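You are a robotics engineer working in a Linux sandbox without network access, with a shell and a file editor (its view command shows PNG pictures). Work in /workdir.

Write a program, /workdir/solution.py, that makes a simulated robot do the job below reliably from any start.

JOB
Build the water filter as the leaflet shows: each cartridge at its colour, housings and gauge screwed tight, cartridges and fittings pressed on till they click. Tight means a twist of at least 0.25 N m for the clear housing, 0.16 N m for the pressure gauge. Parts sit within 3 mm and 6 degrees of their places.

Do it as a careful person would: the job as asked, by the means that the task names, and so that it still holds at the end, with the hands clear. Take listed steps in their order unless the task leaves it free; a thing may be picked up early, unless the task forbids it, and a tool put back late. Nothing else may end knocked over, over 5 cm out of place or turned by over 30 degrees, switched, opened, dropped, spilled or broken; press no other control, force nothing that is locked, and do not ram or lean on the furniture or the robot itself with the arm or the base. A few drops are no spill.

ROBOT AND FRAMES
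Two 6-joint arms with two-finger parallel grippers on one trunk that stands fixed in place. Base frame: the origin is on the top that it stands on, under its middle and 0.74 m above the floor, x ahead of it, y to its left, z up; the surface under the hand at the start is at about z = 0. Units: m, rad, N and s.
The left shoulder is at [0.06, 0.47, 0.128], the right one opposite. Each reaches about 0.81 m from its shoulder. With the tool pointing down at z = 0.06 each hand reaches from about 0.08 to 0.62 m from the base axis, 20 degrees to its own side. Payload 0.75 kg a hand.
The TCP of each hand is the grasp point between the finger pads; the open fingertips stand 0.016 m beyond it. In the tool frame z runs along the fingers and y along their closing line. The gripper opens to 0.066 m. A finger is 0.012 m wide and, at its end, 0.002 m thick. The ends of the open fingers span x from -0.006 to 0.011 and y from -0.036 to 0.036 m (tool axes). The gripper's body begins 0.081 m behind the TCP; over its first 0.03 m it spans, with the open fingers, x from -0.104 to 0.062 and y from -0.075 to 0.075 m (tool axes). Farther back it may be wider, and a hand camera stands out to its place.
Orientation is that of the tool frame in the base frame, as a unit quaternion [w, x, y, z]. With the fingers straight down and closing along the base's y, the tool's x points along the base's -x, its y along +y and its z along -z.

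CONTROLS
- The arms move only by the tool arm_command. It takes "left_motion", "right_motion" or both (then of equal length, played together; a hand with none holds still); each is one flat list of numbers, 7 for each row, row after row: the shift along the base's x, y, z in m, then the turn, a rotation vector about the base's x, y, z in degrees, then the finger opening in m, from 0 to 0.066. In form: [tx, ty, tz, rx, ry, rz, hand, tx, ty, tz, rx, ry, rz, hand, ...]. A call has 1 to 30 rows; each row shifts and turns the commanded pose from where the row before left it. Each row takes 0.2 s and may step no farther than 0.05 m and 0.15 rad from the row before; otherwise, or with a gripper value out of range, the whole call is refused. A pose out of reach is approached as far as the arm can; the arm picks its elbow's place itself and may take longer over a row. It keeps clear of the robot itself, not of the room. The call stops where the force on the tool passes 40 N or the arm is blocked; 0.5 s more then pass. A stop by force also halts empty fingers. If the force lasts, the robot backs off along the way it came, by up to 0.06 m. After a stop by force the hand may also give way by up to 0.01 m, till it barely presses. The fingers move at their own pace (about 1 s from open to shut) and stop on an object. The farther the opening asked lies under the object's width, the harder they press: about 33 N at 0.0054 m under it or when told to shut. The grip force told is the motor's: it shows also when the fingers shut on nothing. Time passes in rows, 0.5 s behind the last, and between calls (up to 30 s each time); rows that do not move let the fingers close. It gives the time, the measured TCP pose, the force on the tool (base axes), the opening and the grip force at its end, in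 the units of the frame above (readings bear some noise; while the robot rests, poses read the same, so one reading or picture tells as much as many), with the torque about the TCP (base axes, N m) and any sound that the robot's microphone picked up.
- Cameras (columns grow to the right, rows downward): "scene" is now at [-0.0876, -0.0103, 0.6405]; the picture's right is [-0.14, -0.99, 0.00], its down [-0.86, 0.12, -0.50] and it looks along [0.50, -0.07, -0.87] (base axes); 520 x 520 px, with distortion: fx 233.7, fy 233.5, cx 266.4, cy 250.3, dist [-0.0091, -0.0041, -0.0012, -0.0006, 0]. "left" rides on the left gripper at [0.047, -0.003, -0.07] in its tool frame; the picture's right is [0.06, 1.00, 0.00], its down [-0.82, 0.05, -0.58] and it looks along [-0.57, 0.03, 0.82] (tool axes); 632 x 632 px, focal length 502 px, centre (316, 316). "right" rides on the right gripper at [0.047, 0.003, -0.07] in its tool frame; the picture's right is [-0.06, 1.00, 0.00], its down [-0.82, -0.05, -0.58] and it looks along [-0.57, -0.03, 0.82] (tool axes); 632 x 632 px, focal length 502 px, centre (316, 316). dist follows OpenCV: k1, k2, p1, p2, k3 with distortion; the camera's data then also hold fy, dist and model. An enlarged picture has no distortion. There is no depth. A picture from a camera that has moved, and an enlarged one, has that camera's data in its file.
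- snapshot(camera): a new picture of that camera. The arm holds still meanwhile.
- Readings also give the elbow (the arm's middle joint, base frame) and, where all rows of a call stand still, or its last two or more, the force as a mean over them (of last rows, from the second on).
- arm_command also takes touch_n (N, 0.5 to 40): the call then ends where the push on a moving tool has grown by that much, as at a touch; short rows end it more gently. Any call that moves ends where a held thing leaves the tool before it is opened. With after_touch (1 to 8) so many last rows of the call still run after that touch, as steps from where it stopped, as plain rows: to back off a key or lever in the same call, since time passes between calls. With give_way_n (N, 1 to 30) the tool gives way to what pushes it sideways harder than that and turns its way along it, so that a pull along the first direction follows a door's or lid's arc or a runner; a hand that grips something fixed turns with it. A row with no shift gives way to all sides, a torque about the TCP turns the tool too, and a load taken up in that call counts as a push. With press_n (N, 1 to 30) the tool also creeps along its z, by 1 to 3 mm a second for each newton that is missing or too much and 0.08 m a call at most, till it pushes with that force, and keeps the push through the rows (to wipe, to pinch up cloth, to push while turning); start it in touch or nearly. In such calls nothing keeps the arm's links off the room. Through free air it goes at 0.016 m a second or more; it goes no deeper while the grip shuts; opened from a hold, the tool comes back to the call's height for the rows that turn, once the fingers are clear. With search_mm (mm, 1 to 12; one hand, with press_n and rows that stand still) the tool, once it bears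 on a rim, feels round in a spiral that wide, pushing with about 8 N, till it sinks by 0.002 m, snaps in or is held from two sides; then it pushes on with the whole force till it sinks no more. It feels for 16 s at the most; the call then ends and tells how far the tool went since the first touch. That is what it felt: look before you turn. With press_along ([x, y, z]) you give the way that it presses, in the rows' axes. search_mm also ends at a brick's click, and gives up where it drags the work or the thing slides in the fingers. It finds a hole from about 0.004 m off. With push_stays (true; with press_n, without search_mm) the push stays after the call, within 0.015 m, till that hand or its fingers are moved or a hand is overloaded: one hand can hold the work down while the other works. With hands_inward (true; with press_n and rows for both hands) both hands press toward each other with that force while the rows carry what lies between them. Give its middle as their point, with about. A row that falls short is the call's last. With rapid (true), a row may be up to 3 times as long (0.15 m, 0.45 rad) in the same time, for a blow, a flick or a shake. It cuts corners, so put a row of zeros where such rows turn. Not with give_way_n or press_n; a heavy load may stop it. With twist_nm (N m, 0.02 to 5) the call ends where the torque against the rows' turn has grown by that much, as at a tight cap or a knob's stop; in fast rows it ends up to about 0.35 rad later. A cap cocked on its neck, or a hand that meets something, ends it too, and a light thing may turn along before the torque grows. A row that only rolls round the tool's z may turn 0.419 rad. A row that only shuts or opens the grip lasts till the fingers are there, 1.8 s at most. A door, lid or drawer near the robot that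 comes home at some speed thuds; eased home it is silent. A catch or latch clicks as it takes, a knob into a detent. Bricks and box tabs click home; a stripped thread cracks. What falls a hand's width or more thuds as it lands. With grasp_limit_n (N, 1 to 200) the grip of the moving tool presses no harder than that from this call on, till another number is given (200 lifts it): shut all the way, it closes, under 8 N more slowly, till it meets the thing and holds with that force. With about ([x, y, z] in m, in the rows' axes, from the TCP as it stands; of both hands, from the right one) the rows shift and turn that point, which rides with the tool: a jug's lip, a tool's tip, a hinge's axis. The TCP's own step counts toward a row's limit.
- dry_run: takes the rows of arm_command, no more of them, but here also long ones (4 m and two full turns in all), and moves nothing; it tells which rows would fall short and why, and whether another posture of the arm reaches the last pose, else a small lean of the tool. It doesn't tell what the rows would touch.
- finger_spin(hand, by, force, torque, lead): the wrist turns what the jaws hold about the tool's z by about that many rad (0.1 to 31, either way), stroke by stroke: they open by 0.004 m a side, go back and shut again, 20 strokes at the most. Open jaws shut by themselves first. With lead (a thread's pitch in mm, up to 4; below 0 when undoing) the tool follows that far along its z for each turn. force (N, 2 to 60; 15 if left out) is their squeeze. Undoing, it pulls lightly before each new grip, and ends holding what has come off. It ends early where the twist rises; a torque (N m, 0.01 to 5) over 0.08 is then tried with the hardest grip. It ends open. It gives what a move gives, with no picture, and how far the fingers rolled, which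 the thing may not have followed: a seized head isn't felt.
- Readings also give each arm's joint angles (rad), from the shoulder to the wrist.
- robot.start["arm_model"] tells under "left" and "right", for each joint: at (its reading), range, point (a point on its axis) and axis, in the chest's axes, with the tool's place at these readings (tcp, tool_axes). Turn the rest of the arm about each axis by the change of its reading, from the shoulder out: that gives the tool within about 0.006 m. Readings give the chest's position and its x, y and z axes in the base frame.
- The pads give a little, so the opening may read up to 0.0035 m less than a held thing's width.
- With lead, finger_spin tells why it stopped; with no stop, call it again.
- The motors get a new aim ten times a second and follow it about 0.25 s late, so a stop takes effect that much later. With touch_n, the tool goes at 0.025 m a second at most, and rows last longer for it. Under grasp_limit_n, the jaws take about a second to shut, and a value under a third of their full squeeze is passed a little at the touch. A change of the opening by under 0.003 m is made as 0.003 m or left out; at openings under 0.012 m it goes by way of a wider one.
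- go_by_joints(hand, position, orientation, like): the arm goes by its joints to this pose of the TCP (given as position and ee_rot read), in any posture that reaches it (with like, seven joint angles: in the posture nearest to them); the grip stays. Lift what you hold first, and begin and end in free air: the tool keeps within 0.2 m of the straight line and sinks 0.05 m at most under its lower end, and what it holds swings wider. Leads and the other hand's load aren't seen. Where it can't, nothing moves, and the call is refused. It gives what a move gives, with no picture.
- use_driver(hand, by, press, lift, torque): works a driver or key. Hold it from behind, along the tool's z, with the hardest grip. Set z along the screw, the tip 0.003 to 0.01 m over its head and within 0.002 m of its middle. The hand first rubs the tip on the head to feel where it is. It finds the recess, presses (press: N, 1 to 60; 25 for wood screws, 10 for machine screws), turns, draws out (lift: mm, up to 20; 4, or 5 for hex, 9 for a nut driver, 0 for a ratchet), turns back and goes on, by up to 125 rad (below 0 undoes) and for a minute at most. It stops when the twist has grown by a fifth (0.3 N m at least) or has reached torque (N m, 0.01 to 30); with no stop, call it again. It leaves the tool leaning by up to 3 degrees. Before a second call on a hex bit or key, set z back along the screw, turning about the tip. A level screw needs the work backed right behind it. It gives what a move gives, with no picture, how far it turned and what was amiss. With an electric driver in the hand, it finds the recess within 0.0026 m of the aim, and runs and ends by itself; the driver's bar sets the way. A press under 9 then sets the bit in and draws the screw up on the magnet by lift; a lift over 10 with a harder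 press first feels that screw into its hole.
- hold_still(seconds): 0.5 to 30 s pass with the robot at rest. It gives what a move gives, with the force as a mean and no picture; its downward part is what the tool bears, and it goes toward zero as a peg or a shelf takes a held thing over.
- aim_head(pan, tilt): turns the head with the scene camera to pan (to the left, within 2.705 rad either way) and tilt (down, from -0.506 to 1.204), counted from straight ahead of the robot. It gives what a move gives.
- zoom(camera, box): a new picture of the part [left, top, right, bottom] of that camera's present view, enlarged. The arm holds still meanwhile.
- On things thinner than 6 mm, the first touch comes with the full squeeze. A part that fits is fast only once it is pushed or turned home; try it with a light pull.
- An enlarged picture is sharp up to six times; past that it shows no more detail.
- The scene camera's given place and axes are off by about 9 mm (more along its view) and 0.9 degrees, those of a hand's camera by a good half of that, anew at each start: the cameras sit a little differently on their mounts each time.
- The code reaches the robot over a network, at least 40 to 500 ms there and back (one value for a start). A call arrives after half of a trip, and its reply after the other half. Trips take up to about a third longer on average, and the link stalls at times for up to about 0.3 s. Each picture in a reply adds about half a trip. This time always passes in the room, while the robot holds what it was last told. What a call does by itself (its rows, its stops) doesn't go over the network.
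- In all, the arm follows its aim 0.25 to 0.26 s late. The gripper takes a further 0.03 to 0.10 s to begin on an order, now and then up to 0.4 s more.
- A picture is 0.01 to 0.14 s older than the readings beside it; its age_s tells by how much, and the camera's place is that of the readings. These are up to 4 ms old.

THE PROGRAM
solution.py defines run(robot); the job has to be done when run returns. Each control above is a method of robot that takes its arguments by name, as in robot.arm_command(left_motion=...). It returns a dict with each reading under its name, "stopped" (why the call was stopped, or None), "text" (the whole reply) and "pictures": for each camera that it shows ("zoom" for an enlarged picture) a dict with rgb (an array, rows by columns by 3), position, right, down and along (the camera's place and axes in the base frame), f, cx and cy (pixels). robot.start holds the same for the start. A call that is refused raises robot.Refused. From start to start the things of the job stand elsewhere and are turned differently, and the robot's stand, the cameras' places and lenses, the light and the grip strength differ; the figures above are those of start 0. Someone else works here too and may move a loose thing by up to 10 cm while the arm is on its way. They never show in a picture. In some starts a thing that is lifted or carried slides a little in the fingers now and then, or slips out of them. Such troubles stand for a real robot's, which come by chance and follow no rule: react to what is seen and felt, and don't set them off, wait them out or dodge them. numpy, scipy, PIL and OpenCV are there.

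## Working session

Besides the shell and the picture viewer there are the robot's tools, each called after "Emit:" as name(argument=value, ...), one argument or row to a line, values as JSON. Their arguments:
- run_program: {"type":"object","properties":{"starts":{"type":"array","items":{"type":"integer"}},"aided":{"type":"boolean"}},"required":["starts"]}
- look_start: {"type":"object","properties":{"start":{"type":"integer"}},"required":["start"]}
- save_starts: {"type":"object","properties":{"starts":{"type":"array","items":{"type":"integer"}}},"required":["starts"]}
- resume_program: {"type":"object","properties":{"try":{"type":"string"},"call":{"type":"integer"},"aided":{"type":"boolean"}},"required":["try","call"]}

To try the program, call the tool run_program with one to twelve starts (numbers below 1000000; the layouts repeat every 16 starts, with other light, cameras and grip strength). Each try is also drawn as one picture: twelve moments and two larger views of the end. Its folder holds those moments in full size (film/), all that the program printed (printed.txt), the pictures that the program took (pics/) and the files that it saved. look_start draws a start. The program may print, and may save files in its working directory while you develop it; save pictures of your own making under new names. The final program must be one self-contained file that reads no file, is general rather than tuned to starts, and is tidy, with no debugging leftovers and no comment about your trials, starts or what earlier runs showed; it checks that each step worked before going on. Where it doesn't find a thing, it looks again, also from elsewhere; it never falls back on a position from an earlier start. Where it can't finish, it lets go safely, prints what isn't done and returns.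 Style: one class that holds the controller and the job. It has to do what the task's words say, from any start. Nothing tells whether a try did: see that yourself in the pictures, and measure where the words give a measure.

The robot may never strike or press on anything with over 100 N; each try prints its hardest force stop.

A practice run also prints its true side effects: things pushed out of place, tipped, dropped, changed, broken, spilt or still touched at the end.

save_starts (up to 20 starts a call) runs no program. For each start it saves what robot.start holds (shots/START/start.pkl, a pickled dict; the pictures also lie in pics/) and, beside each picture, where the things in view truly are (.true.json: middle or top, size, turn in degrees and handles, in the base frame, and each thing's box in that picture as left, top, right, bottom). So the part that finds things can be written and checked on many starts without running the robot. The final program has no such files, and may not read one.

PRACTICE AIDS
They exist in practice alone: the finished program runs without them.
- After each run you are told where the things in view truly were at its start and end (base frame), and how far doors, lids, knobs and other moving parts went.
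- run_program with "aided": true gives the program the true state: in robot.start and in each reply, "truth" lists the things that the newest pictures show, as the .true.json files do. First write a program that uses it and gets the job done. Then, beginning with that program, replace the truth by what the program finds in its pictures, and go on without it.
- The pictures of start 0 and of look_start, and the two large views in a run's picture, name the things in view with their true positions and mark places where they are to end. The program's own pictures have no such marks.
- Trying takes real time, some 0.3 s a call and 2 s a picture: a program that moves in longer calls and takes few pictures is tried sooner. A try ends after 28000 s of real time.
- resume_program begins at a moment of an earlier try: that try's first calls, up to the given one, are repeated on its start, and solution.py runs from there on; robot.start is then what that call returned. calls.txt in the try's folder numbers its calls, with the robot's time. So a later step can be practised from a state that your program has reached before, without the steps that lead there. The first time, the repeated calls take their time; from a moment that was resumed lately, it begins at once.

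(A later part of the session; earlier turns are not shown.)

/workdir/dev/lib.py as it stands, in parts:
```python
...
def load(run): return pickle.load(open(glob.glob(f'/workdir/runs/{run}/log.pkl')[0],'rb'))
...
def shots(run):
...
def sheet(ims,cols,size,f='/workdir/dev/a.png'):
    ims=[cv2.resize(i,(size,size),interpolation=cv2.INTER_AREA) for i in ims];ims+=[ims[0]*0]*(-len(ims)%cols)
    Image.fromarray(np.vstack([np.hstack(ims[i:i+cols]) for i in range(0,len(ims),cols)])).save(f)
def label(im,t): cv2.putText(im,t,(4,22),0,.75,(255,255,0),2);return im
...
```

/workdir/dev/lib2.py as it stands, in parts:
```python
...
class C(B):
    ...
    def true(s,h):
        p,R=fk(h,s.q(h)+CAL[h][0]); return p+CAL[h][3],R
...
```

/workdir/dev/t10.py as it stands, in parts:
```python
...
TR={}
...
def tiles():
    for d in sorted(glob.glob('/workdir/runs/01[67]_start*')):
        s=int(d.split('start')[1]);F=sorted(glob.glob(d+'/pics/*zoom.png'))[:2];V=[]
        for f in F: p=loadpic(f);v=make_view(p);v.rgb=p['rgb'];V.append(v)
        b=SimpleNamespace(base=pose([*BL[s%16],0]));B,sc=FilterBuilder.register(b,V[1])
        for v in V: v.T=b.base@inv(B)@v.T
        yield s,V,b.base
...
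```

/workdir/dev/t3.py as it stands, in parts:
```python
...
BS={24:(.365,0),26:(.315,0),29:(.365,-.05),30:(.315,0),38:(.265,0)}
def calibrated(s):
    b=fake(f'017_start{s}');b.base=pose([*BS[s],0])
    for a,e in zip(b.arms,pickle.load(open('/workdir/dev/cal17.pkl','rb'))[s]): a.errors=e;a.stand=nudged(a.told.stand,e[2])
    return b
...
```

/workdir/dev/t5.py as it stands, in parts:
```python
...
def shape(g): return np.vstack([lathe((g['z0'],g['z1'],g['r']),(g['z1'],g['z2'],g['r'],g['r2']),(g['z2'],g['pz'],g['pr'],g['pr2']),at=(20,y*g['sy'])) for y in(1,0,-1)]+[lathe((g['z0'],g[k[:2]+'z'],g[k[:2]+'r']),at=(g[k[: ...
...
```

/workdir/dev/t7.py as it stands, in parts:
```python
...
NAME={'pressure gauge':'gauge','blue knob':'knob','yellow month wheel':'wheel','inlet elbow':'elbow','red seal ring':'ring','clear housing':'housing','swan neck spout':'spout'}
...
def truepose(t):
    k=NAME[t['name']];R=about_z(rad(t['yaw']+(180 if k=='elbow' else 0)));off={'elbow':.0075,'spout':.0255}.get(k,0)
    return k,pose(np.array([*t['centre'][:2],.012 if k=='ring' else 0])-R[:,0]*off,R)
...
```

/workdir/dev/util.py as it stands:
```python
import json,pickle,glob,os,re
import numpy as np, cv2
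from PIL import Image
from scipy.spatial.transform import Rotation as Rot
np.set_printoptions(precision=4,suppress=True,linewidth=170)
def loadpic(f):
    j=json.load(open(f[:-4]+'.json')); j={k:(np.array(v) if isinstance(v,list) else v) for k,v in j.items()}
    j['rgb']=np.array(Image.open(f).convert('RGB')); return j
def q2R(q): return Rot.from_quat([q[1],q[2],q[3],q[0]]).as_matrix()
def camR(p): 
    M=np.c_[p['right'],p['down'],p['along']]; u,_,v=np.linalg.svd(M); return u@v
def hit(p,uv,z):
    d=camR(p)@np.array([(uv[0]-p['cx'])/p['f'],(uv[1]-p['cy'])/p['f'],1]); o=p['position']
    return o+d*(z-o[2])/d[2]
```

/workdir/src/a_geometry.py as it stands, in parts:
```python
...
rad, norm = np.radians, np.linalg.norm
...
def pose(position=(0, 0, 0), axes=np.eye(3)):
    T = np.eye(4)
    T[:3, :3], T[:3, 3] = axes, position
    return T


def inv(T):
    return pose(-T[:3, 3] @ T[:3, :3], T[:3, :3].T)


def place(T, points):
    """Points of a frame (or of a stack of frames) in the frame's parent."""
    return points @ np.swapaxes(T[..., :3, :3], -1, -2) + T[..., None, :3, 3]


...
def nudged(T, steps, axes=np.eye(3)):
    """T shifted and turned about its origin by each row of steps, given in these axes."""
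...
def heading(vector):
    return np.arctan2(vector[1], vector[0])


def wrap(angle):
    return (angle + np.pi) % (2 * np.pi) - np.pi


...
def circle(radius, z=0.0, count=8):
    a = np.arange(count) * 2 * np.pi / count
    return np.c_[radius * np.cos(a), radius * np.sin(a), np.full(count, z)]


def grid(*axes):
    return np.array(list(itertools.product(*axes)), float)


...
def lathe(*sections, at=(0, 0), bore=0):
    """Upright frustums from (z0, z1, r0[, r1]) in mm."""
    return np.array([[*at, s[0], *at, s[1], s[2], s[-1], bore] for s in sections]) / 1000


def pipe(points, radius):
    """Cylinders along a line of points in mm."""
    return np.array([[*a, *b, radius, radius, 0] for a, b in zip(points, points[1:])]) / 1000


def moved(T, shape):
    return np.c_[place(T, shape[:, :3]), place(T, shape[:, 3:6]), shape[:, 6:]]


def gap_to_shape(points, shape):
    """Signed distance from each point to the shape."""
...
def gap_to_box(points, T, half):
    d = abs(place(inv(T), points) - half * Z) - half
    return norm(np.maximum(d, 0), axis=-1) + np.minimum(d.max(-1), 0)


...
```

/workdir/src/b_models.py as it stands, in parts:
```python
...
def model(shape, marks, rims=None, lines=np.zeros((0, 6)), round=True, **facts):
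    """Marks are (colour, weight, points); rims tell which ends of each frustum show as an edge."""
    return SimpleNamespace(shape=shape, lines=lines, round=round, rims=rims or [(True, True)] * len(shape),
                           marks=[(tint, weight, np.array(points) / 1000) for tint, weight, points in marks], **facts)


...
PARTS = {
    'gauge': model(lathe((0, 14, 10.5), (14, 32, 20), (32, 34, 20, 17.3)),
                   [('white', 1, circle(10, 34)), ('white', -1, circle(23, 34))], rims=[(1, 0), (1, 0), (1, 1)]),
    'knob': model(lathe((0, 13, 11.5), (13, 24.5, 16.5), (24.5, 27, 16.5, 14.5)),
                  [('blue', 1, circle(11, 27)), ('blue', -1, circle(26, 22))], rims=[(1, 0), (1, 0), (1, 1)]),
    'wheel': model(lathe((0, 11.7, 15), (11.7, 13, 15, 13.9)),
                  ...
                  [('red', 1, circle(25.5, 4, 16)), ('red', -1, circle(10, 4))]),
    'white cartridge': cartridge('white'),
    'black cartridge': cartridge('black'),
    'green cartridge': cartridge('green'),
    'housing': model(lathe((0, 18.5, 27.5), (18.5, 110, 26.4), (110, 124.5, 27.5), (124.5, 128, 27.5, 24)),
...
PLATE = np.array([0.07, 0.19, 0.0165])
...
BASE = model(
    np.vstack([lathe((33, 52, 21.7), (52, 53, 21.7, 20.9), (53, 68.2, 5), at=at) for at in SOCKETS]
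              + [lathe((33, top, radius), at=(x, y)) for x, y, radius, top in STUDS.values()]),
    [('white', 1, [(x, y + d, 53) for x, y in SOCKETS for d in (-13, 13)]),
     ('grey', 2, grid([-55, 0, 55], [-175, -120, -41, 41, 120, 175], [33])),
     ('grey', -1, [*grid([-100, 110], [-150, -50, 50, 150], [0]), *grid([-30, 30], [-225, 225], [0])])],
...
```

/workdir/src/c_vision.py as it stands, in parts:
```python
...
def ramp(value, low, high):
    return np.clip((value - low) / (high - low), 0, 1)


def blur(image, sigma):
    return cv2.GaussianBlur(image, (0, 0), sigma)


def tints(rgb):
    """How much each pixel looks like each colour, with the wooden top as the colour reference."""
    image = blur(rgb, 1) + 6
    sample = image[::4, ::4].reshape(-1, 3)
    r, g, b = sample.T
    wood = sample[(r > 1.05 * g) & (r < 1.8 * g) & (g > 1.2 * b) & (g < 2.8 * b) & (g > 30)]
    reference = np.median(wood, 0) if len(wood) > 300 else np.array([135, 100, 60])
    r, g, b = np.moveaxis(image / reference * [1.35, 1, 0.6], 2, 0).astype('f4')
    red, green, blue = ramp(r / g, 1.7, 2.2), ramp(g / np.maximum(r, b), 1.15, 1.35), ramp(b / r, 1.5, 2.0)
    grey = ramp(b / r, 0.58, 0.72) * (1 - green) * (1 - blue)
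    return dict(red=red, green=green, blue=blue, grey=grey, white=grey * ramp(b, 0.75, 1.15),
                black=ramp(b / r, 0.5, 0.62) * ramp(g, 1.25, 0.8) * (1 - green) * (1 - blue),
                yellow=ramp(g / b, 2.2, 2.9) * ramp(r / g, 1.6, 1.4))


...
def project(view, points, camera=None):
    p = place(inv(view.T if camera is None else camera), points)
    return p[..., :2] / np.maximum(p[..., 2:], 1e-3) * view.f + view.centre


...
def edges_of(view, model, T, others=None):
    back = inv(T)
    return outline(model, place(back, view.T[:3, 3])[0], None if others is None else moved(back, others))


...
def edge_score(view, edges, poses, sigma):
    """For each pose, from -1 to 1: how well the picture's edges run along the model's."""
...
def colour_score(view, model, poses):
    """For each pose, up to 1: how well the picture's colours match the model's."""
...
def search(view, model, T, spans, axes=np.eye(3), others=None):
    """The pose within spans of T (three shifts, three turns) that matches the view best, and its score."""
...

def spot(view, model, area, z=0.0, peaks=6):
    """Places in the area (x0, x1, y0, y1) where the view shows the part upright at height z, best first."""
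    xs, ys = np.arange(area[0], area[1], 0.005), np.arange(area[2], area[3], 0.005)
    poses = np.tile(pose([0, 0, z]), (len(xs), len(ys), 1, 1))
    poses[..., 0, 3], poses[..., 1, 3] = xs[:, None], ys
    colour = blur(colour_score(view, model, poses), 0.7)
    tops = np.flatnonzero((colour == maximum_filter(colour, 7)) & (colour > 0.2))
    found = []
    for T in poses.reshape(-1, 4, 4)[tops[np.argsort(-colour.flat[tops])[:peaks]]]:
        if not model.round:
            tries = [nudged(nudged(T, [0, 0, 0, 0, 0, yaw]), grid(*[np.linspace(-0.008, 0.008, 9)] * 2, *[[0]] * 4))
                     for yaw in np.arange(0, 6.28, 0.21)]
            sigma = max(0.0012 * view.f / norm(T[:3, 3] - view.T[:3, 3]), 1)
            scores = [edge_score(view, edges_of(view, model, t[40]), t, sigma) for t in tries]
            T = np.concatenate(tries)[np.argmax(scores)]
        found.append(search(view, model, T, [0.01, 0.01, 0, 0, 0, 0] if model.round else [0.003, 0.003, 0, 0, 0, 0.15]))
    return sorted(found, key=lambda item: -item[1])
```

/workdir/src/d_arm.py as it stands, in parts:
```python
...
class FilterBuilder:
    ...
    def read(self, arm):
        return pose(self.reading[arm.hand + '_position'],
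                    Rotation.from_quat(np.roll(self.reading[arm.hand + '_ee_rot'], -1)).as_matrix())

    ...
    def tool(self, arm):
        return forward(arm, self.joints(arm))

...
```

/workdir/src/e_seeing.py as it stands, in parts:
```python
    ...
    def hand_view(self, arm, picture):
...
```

View /workdir/dev/a.png

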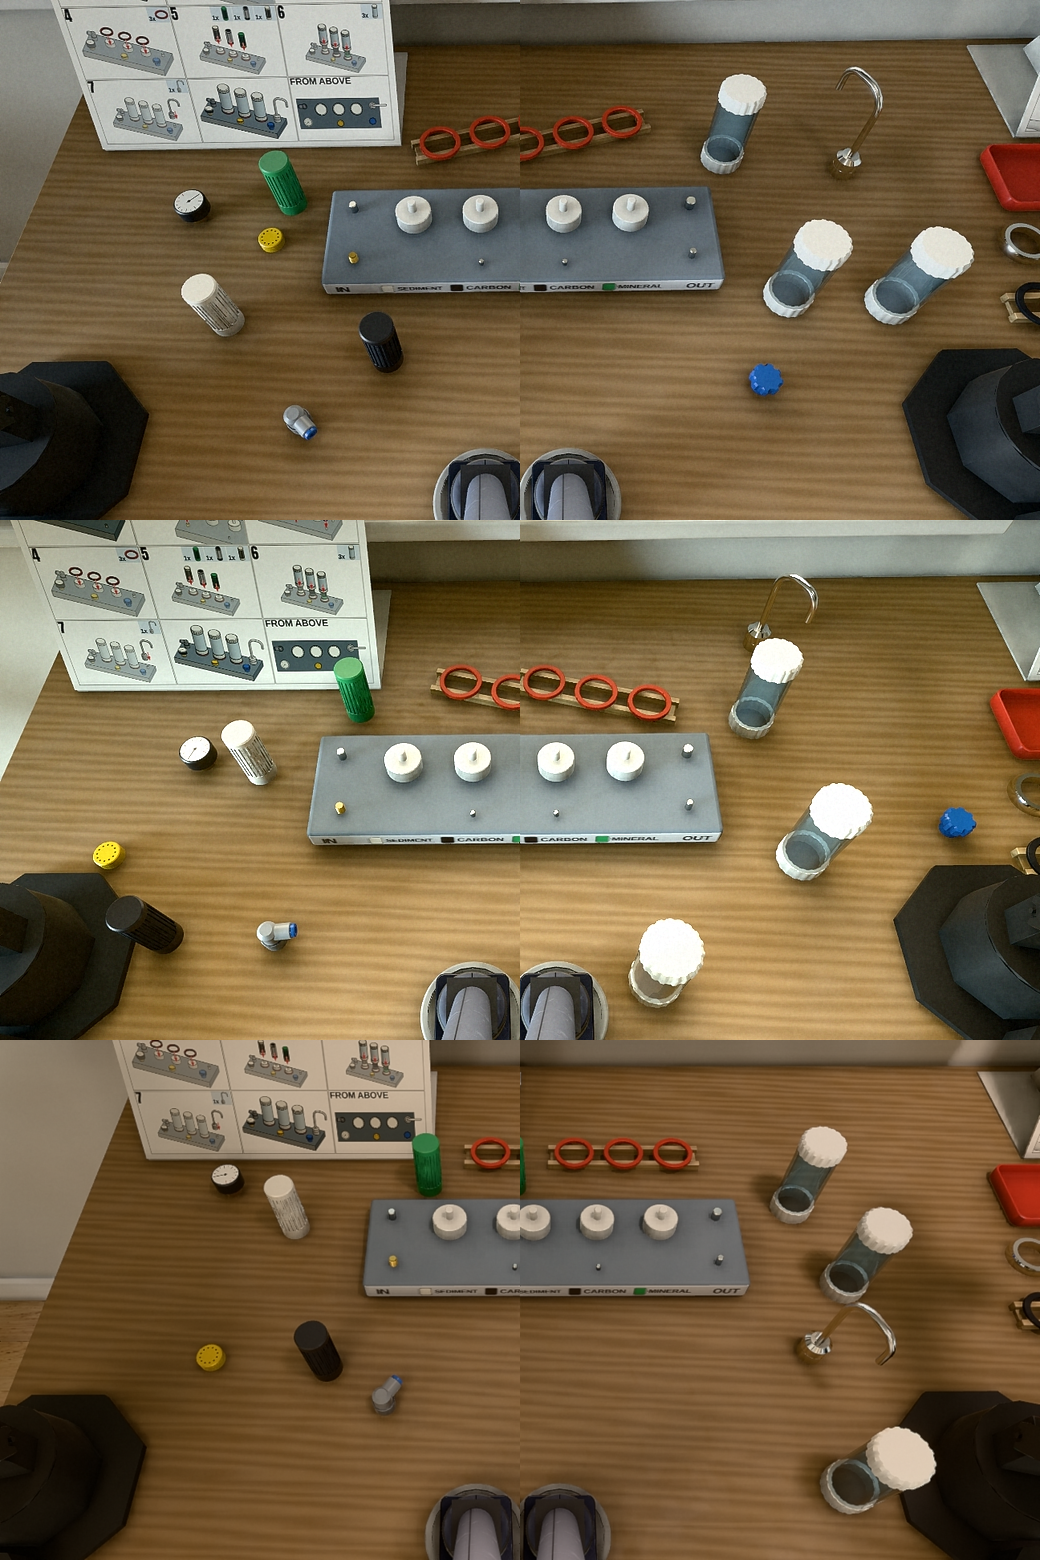

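```bash
cd /workdir && python - <<'E'
import re
s=open('src/c_vision.py').read()
s=s.replace("""    red, green, blue = ramp(r / g, 1.7, 2.2), ramp(g / np.maximum(r, b), 1.15, 1.35), ramp(b / r, 1.5, 2.0)
    grey = ramp(b / r, 0.58, 0.72) * (1 - green) * (1 - blue)
    return dict(red=red, green=green, blue=blue, grey=grey, white=grey * ramp(b, 0.75, 1.15),
                black=ramp(b / r, 0.5, 0.62) * ramp(g, 1.25, 0.8) * (1 - green) * (1 - blue),
                yellow=ramp(g / b, 2.2, 2.9) * ramp(r / g, 1.6, 1.4))
""","""    green, blue = ramp(g / np.maximum(r, b), 1.1, 1.28), ramp(b / np.maximum(r, g), 1.08, 1.25)
    grey = ramp(b / r, 0.52, 0.66) * ramp(r / g, 1.33, 1.22) * (1 - green) * (1 - blue)
    return dict(red=ramp(r / g, 1.7, 2.2), green=green, blue=blue, grey=grey, white=grey * ramp(g, 0.9, 1.5),
                black=np.maximum(grey * ramp(g, 1.1, 0.75), ramp(g, 0.5, 0.3)),
                yellow=ramp(g * g / b, 2.3, 3.4) * ramp(g / b, 1.8, 2.1) * ramp(r / g, 1.6, 1.4))
""")
s=s[:s.index("def spot(")]+'''def silhouette(view, shape):
    """Which pixels a shape covers."""
    mask = np.zeros_like(view.open)
    for *ends, ra, rb, _ in shape:
        a, b = np.reshape(ends, (2, 3))
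        out = circle(1, count=16) @ np.linalg.svd([b - a])[2][[1, 2, 0]]
        cover(mask, project(view, np.vstack([a + ra * out, b + rb * out])))
    return mask


def cover(mask, pixels):
    cv2.fillConvexPoly(mask, cv2.convexHull(np.rint(pixels).clip(-5000, 5000).astype('i4')), 1)


def explain(view, mask):
    """Takes the plain colours of something known out of the view, so that it is not found twice."""
    rest = 1 - cv2.dilate(mask, np.ones((5, 5), 'u1'))
    for tint in ('white', 'grey', 'black'):
        view.tints[tint] = view.tints[tint] * rest


def spot(view, model, spots, peaks):
    """Upright poses, with their scores, where the view shows a part; spots is a map of places, NaN where none can be."""
    free = ~np.isnan(spots[..., 0])
    poses = np.tile(np.eye(4), (free.sum(), 1, 1))
    poses[:, :3, 3] = spots[free]
    colour = np.zeros(free.shape)
    colour[free] = colour_score(view, model, poses)
    colour = blur(colour, 0.7)
    tops = np.flatnonzero(((colour == maximum_filter(colour, 7)) & (colour > 0.1))[free])
    found = []
    for T in poses[tops[np.argsort(-colour[free][tops])[:peaks]]]:
        if not model.round:
            tries = [nudged(nudged(T, [0, 0, 0, 0, 0, yaw]), grid(*[np.linspace(-0.01, 0.01, 11)] * 2, *[[0]] * 4))
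                     for yaw in np.arange(0, 6.28, 0.21)]
            sigma = max(0.0012 * view.f / norm(T[:3, 3] - view.T[:3, 3]), 1)
            scores = [edge_score(view, edges_of(view, model, t[60]), t, sigma) for t in tries]
            T = np.concatenate(tries)[np.argmax(scores)]
        found.append(search(view, model, T, [0.012, 0.012, 0, 0, 0, 0] if model.round else [0.003, 0.003, 0, 0, 0, 0.15]))
    return found
'''
open('src/c_vision.py','w').write(s)
E
cat > dev/t13.py <<'E'
from t10 import *
ORDER=[('housing',3),('green cartridge',1),('ring',3),('knob',1),('wheel',1),('white cartridge',1),('black cartridge',1),('gauge',1),('elbow',1),('spout',1)]
R={k:[] for k,_ in ORDER};tt=time.time()
MAST=pipe([(0,0,0),(-40,0,500)],45)
for s,V,B in tiles():
    known=[MAST,lathe((0,15,105),at=(60,470)),lathe((0,15,105),at=(60,-470))]
    for v in V:
        m=silhouette(v,np.vstack([MAST,moved(B,BASE.shape)]));cover(m,project(v,place(B,grid([-.07,.07],[-.19,.19],[0,.033]))));explain(v,m)
    G=np.stack(np.meshgrid(np.arange(-.02,.7,.005),np.arange(-.57,.57,.005),[0.],indexing='ij'),-1)[:,:,0]
    for k,n in ORDER:
        P=G+[0,0,.012*(k=='ring')];rel=G-B[:3,3]
        bad=(gap_to_shape(G+.01*Z,np.vstack(known))<.008)|(gap_to_box(G.reshape(-1,3),B,PLATE).reshape(G.shape[:2])<.008)|((rel[...,0]>.19)&(abs(rel[...,1]-.32)<.19))|(rel[...,1]<-.51)|(rel[...,0]>.36)
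        P[bad]=np.nan
        F=sorted([f for v in V for f in spot(v,PARTS[k],P,n+3)],key=lambda f:-f[1])
        U=[]
        for f in F:
            if all(norm(f[0][:3,3]-u[0][:3,3])>.03 for u in U): U.append(f)
        tr=[truepose(t)[1] for t in TR[s%16] if NAME.get(t['name'])==k]
        ok=[min([norm(u[0][:2,3]-T[:2,3]) for T in tr],default=1)<.02 for u in U]
        g=min([u[1] for u,o in zip(U,ok) if o],default=-1) if sum(ok)>=n else -1;b=max([(u[1],*u[0][:2,3]) for u,o in zip(U,ok) if not o],default=(-1,0,0))
        dy=abs(np.degrees(wrap(heading(U[0][0][:3,0])-heading(tr[0][:3,0])))) if not PARTS[k].round and U else 0
        R[k].append(f"{s}:{g:.2f}/{b[0]:.2f}"+(f"@{b[1]:.2f},{b[2]:.2f}" if b[0]>g-.15 else '')+(f" yaw{dy:.0f}" if dy>12 else ''))
        for T,sc in U[:n]:
            if sc<.25: continue
            sh=moved(T,PARTS[k].shape);known.append(sh)
            for v in V: explain(v,silhouette(v,sh))
for k in R: print(k,' '.join(R[k]).replace('0.','.').replace('-1.00','-'))
print((time.time()-tt)/13)
E
cd dev && python t13.py
```

```text
housing 16:.64/-.03 17:.65/.23 18:.72/.01 19:.76/-.02 20:.53/.18 21:.61/.03 22:.50/.03 23:-/.00@.60,-.34 24:.57/.09 26:.59/.01 29:.73/.05 30:.72/.08 38:-/.23@.19,-.47
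green cartridge 16:.76/-.09 17:.80/-.07 18:.84/-.51 19:.72/.17 20:.70/-.51 21:.79/-.09 22:.74/-.43 23:.69/.03 24:.65/-.48 26:.74/-.08 29:.70/.12 30:.74/.18 38:.70/.19
ring 16:.71/-.11 17:.71/-.15 18:.69/-.18 19:.73/-.02 20:.71/-.20 21:.73/-.16 22:.76/-.11 23:.74/-.16 24:.69/-.19 26:.75/-.18 29:.74/-.04 30:.79/-.17 38:.73/-.15
knob 16:.41/-.05 17:.62/.04 18:.40/.07 19:.65/.03 20:.53/.03 21:.45/.18 22:.56/.11 23:.52/.07 24:.65/.01 26:.65/.08 29:-/.05@.56,.24 30:.62/-.07 38:.54/-.04
wheel 16:.82/- 17:.77/- 18:.90/- 19:.87/- 20:.80/- 21:.86/- 22:.79/- 23:.60/- 24:.71/- 26:.89/- 29:.85/- 30:.81/- 38:.80/-
white cartridge 16:.56/.28 17:.67/-.03 18:.82/.08 19:.67/.06 20:.51/.43@.55,.08 21:.81/.03 22:.47/.01 23:.57/.06 24:.47/.08 26:.84/-.04 29:.82/-.03 30:-/.63@.36,.31 38:.75/.19
black cartridge 16:-/.03@.70,.05 17:-/.03@.67,.11 18:-/-.01@.67,.11 19:-/-.08@.10,-.37 20:.74/.05 21:-/.03@.67,.05 22:.58/-.03 23:.79/-.05 24:-/-.03@.23,-.50 26:-/-.08@.10,-.37 29:.52/-.11 30:.75/-.04 38:.58/.10
gauge 16:.82/.09 17:.83/.34 18:.87/-.02 19:.91/.10 20:.77/.16 21:.85/.08 22:.84/.17 23:.85/.11 24:.84/.13 26:.87/.26 29:.88/.19 30:-/.13@.40,-.40 38:.81/.26
elbow 16:-/.24@.62,.08 yaw111 17:.41/.18 18:.58/.17 19:.56/.17 20:.44/.40@.55,.07 21:.61/.16 22:-/.38@.44,.14 yaw83 23:-/.17@.10,-.21 yaw112 24:-/.14@.35,-.41 yaw135 26:.59/.18 29:-/.18@.21,-.30 yaw35 30:.56/.19 38:-/.43@.45,.14 yaw86
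spout 16:.43/.20 17:.55/.18 18:-/.13@.63,.12 yaw140 19:-/.04@.48,.28 yaw72 20:.41/.34@.54,.07 21:.51/.13 22:.43/.04 23:.41/.09 24:.40/-.03 26:.40/-.02 29:.54/.19 30:.55/.10 38:.43/.12
5.16332930784959
```

```bash
cd /workdir/dev && cat > t12.py <<'E'
from t10 import *
ims=[]
for s,V,B in tiles():
    if s in (16,23,30,38):
        for v in V: ims+=[v.rgb,(np.stack([v.tints['white'],v.tints['grey'],v.tints['black']],-1)*255).astype('u1')]
sheet(ims,4,390)
E
python t12.py
```

```text
(no output)
```

View /workdir/dev/a.png

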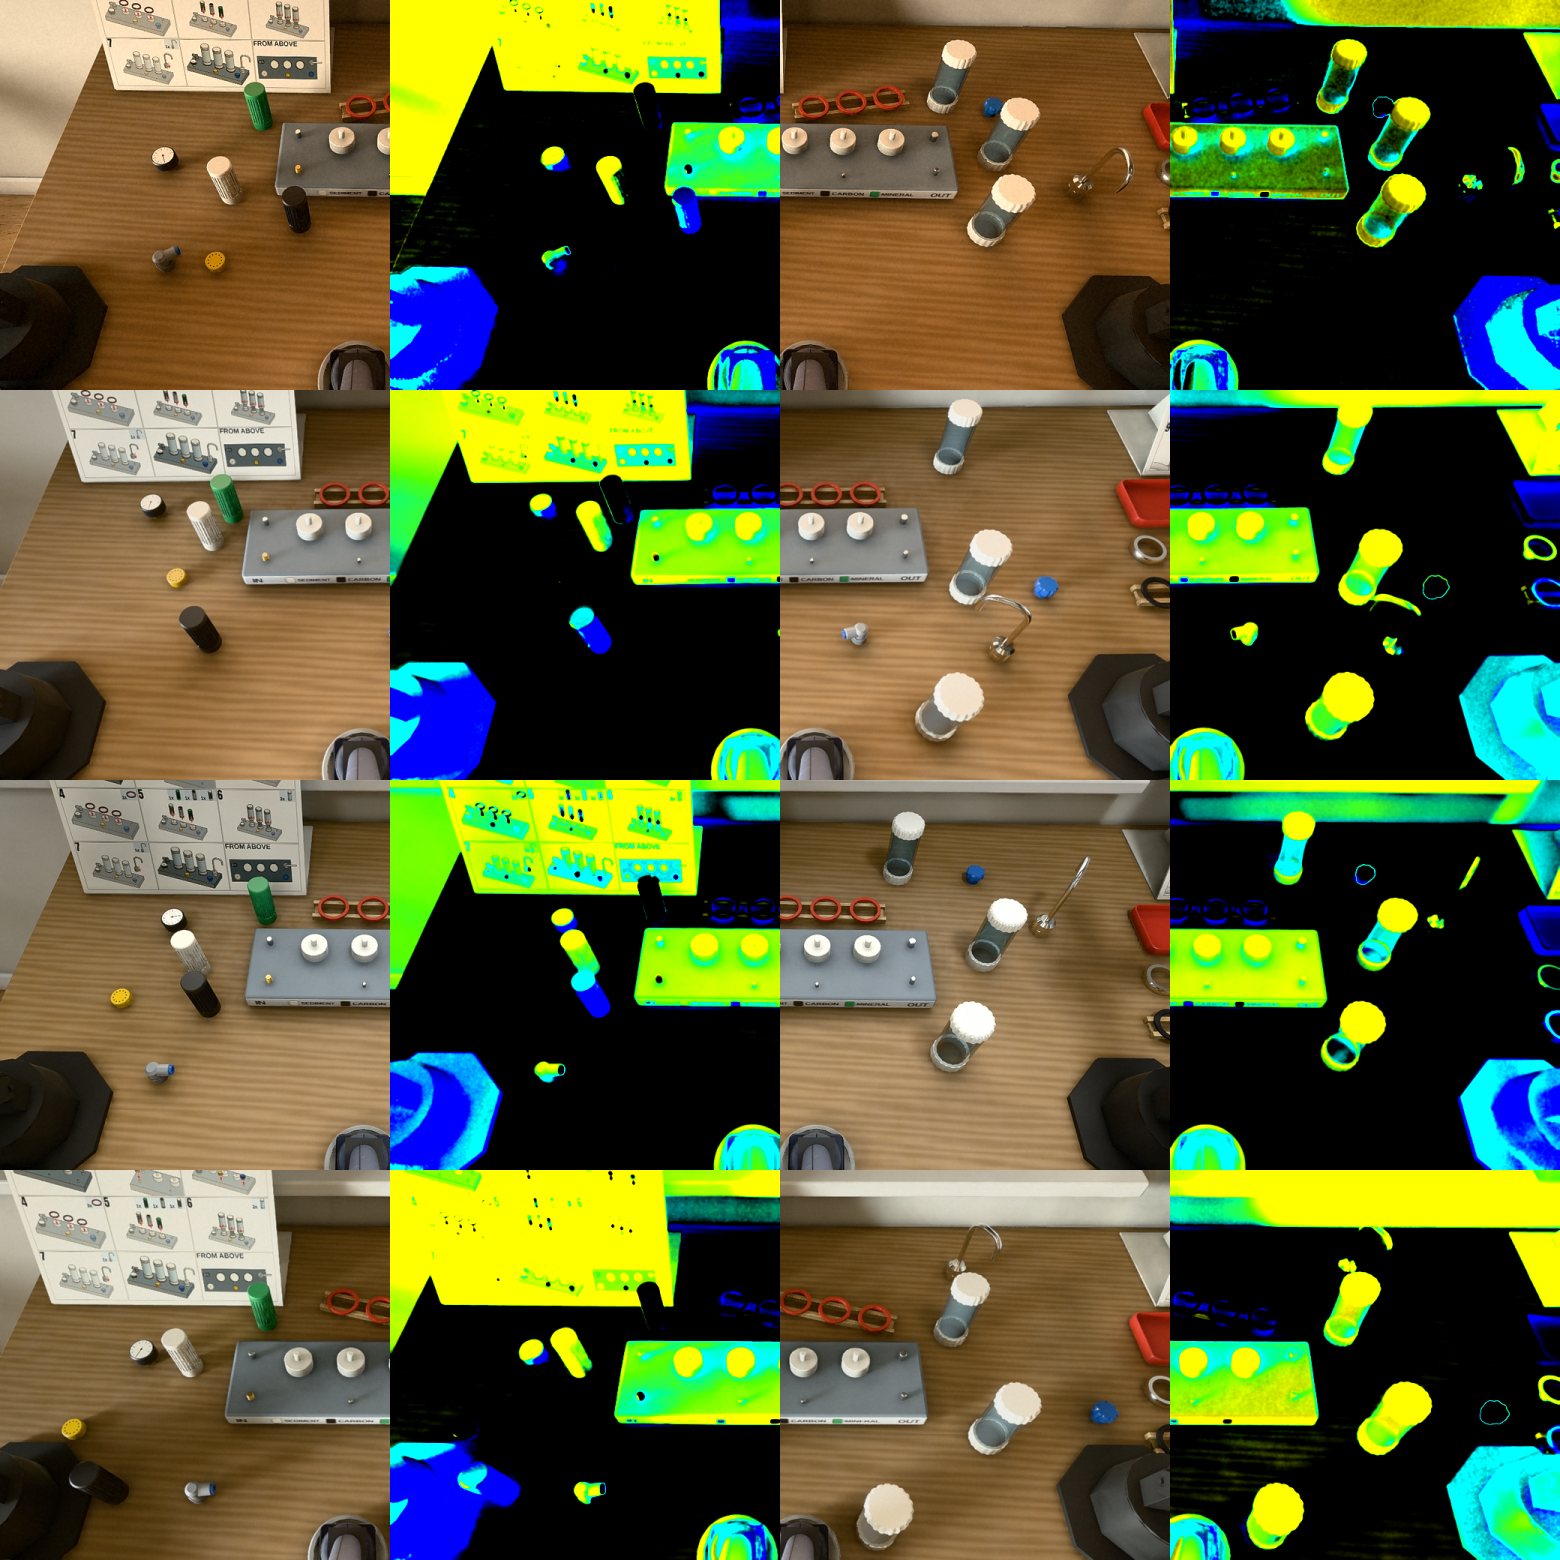

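```bash
cd /workdir/dev && grep -h -o '{[^{}]*leaflet[^{}]*}' ../shots/*/pics/*.true.json | sort | uniq | head -5; python - <<'E'
import json,glob
S=set()
for f in glob.glob('/workdir/shots/*/pics/*.true.json'):
    j=json.load(open(f)); j=j if isinstance(j,list) else j.get('things',j)
    for t in j:
        if not any(w in t['name'] for w in('cartridge','housing','ring','knob','gauge','elbow','wheel','spout','base')): S.add((t['name'],str(t.get('centre')),str(t.get('size'))))
for s in sorted(S): print(s)
E
cat > t12.py <<'E'
from t7 import *
C=[]
for s in BS:
    b=calibrated(s)
    for sh in shots(f'017_start{s}'):
        if sh.h=='scene' or sh.name=='zoom': continue
        b.reading=sh.st;T=b.tool(b.A[sh.h]);cam=T@inv(sh.read)@pose(sh.pic['position'],np.c_[sh.pic['right'],sh.pic['down'],sh.pic['along']])
        p=place(inv(cam),np.array([BS[s][0]+.33,cam[1,3]-.05,.14]))[0]
        if p[2]>0 and abs(p[:2]/p[2]).max()<.63: C.append((abs(p[:2]/p[2]).max(),s,sh.i,sh.pic['rgb']))
C.sort(key=lambda c:c[0]);print([c[:3] for c in C])
if C: sheet([label(c[3].copy(),f'{c[1]} {c[2]}') for c in C[:6]],3,420)
E
python t12.py
```

```text
{"name": "leaflet", "centre": [0.579, 0.32, 0.133], "size": [0.42, 0.193, 0.265], "yaw": -90.0, "tilt": 0, "foot_top_z": [0.0, 0.265], "box": [3, 273, 570, 632]}
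{"name": "leaflet", "centre": [0.579, 0.32, 0.133], "size": [0.42, 0.193, 0.265], "yaw": -90.0, "tilt": 0, "foot_top_z": [0.0, 0.265], "box": [431, 370, 632, 632]}
{"name": "leaflet", "centre": [0.579, 0.32, 0.133], "size": [0.42, 0.193, 0.265], "yaw": -90.0, "tilt": 0, "foot_top_z": [0.0, 0.265], "box": [61, 113, 224, 224]}
{"name": "leaflet", "centre": [0.629, 0.27, 0.133], "size": [0.42, 0.193, 0.265], "yaw": -90.0, "tilt": 0, "foot_top_z": [0.0, 0.265], "box": [122, 352, 615, 632]}
{"name": "leaflet", "centre": [0.629, 0.27, 0.133], "size": [0.42, 0.193, 0.265], "yaw": -90.0, "tilt": 0, "foot_top_z": [0.0, 0.265], "box": [35, 68, 214, 192]}
('foot flange', '[0.255, -0.58, 0.006]', '[0.058, 0.058, 0.012]')
('foot flange', '[0.305, -0.58, 0.006]', '[0.058, 0.058, 0.012]')
('foot flange', '[0.355, -0.63, 0.006]', '[0.058, 0.058, 0.012]')
('leaflet', '[0.579, 0.32, 0.133]', '[0.42, 0.193, 0.265]')
('leaflet', '[0.629, 0.27, 0.133]', '[0.42, 0.193, 0.265]')
('leaflet', '[0.629, 0.32, 0.133]', '[0.42, 0.193, 0.265]')
('scrap tray', '[0.355, -0.64, 0.011]', '[0.13, 0.1, 0.022]')
('scrap tray', '[0.405, -0.64, 0.011]', '[0.13, 0.1, 0.022]')
[(np.float64(0.46428524910314056), 24, 22), (np.float64(0.47989161470705616), 29, 53), (np.float64(0.48607307906110203), 24, 65), (np.float64(0.5272471758728299), 29, 19)]
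```

View /workdir/dev/a.png

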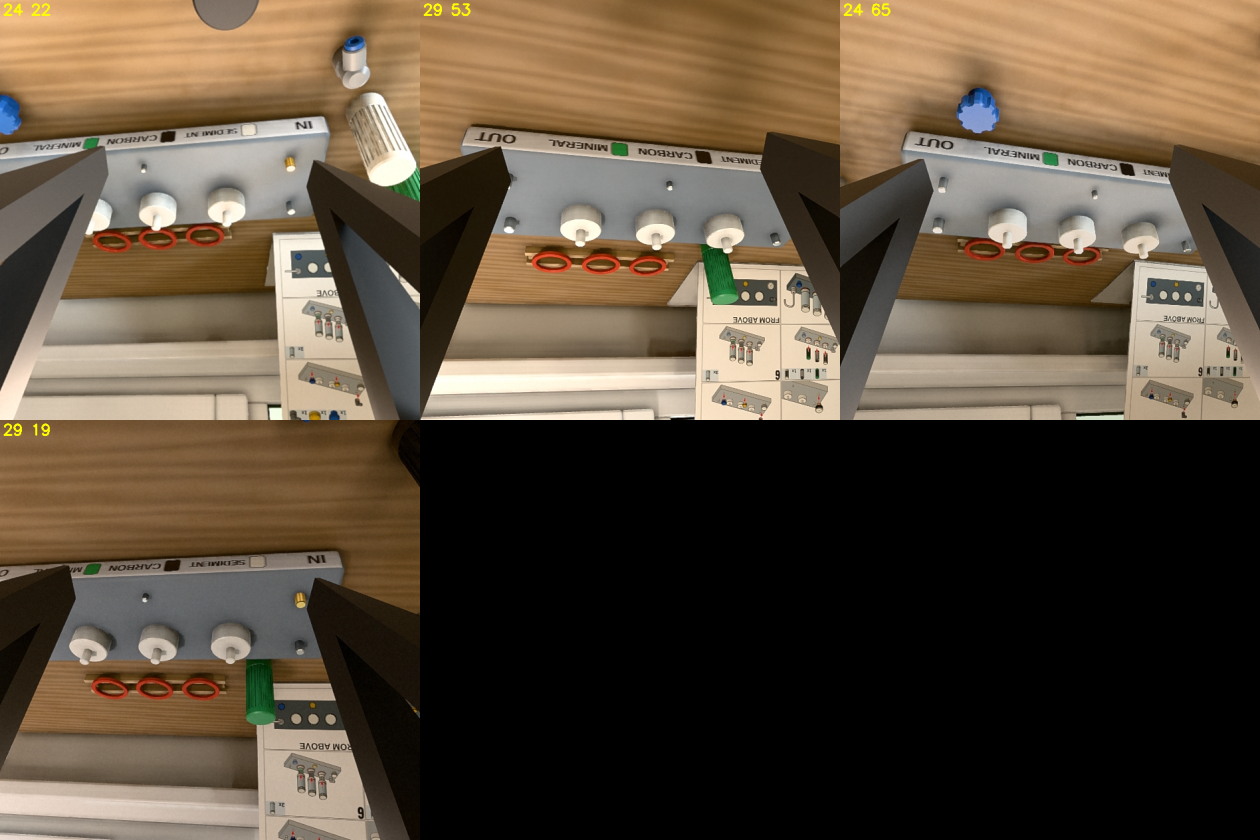

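```bash
cd /workdir/dev && cat > t12.py <<'E'
from t10 import *
def ray(v,u): d=v.T[:3,:3]@np.r_[(np.array(u)-v.centre)/v.f,1];return v.T[:3,3].copy(),d
b=calibrated(29);sh=[x for x in shots('017_start29') if x.i==53][0];b.reading=sh.st;v=b.hand_view(b.A[sh.h],sh.pic);k=632/420
B=np.array([.365,-.05,0])
def atz(v,u,z,B): o,d=ray(v,u);return o+d*(z-o[2])/d[2]-B
print('leaflet corner',atz(v,np.array([278,264])*k,0,B),'foot back',atz(v,np.array([247,302])*k,0,B),'table edge',atz(v,np.array([150,304])*k,0,B))
for name,u in(('sill low',(150,361)),('sill top',(150,374)),('leaf edge',(276,415))):
    print(name,[atz(v,np.array(u)*k,z,B).round(3) for z in(.08,.12,.16)])
for s,V,Bs in tiles():
    if s==38:
        for u in((150,22),(150,2)): print([atz(V[1],np.array(u)*520/390,z,Bs[:3,3]).round(3) for z in(.08,.12,.16)])
        print('leaflet bottom',atz(V[0],np.array([73,134])*520/390,0,Bs[:3,3]),atz(V[0],np.array([283,135])*520/390,0,Bs[:3,3]))
        print([atz(V[0],np.array([275,2])*520/390,z,Bs[:3,3]).round(3) for z in(.12,.16,.2)])
E
python t12.py
```

```text
leaflet corner [0.1845 0.117  0.    ] foot back [0.3548 0.1099 0.    ] table edge [ 0.3737 -0.0855  0.    ]
sill low [array([ 0.496, -0.077,  0.08 ]), array([ 0.308, -0.081,  0.12 ]), array([ 0.12 , -0.084,  0.16 ])]
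sill top [array([ 0.638, -0.073,  0.08 ]), array([ 0.415, -0.078,  0.12 ]), array([ 0.193, -0.082,  0.16 ])]
leaf edge [array([1.982, 0.721, 0.08 ]), array([1.435, 0.525, 0.12 ]), array([0.889, 0.329, 0.16 ])]
[array([ 0.388, -0.24 ,  0.08 ]), array([ 0.333, -0.224,  0.12 ]), array([ 0.279, -0.207,  0.16 ])]
[array([ 0.451, -0.248,  0.08 ]), array([ 0.391, -0.231,  0.12 ]), array([ 0.332, -0.214,  0.16 ])]
leaflet bottom [0.1721 0.5131 0.    ] [0.1716 0.1268 0.    ]
[array([0.389, 0.144, 0.12 ]), array([0.33 , 0.132, 0.16 ]), array([0.27 , 0.119, 0.2  ])]
```

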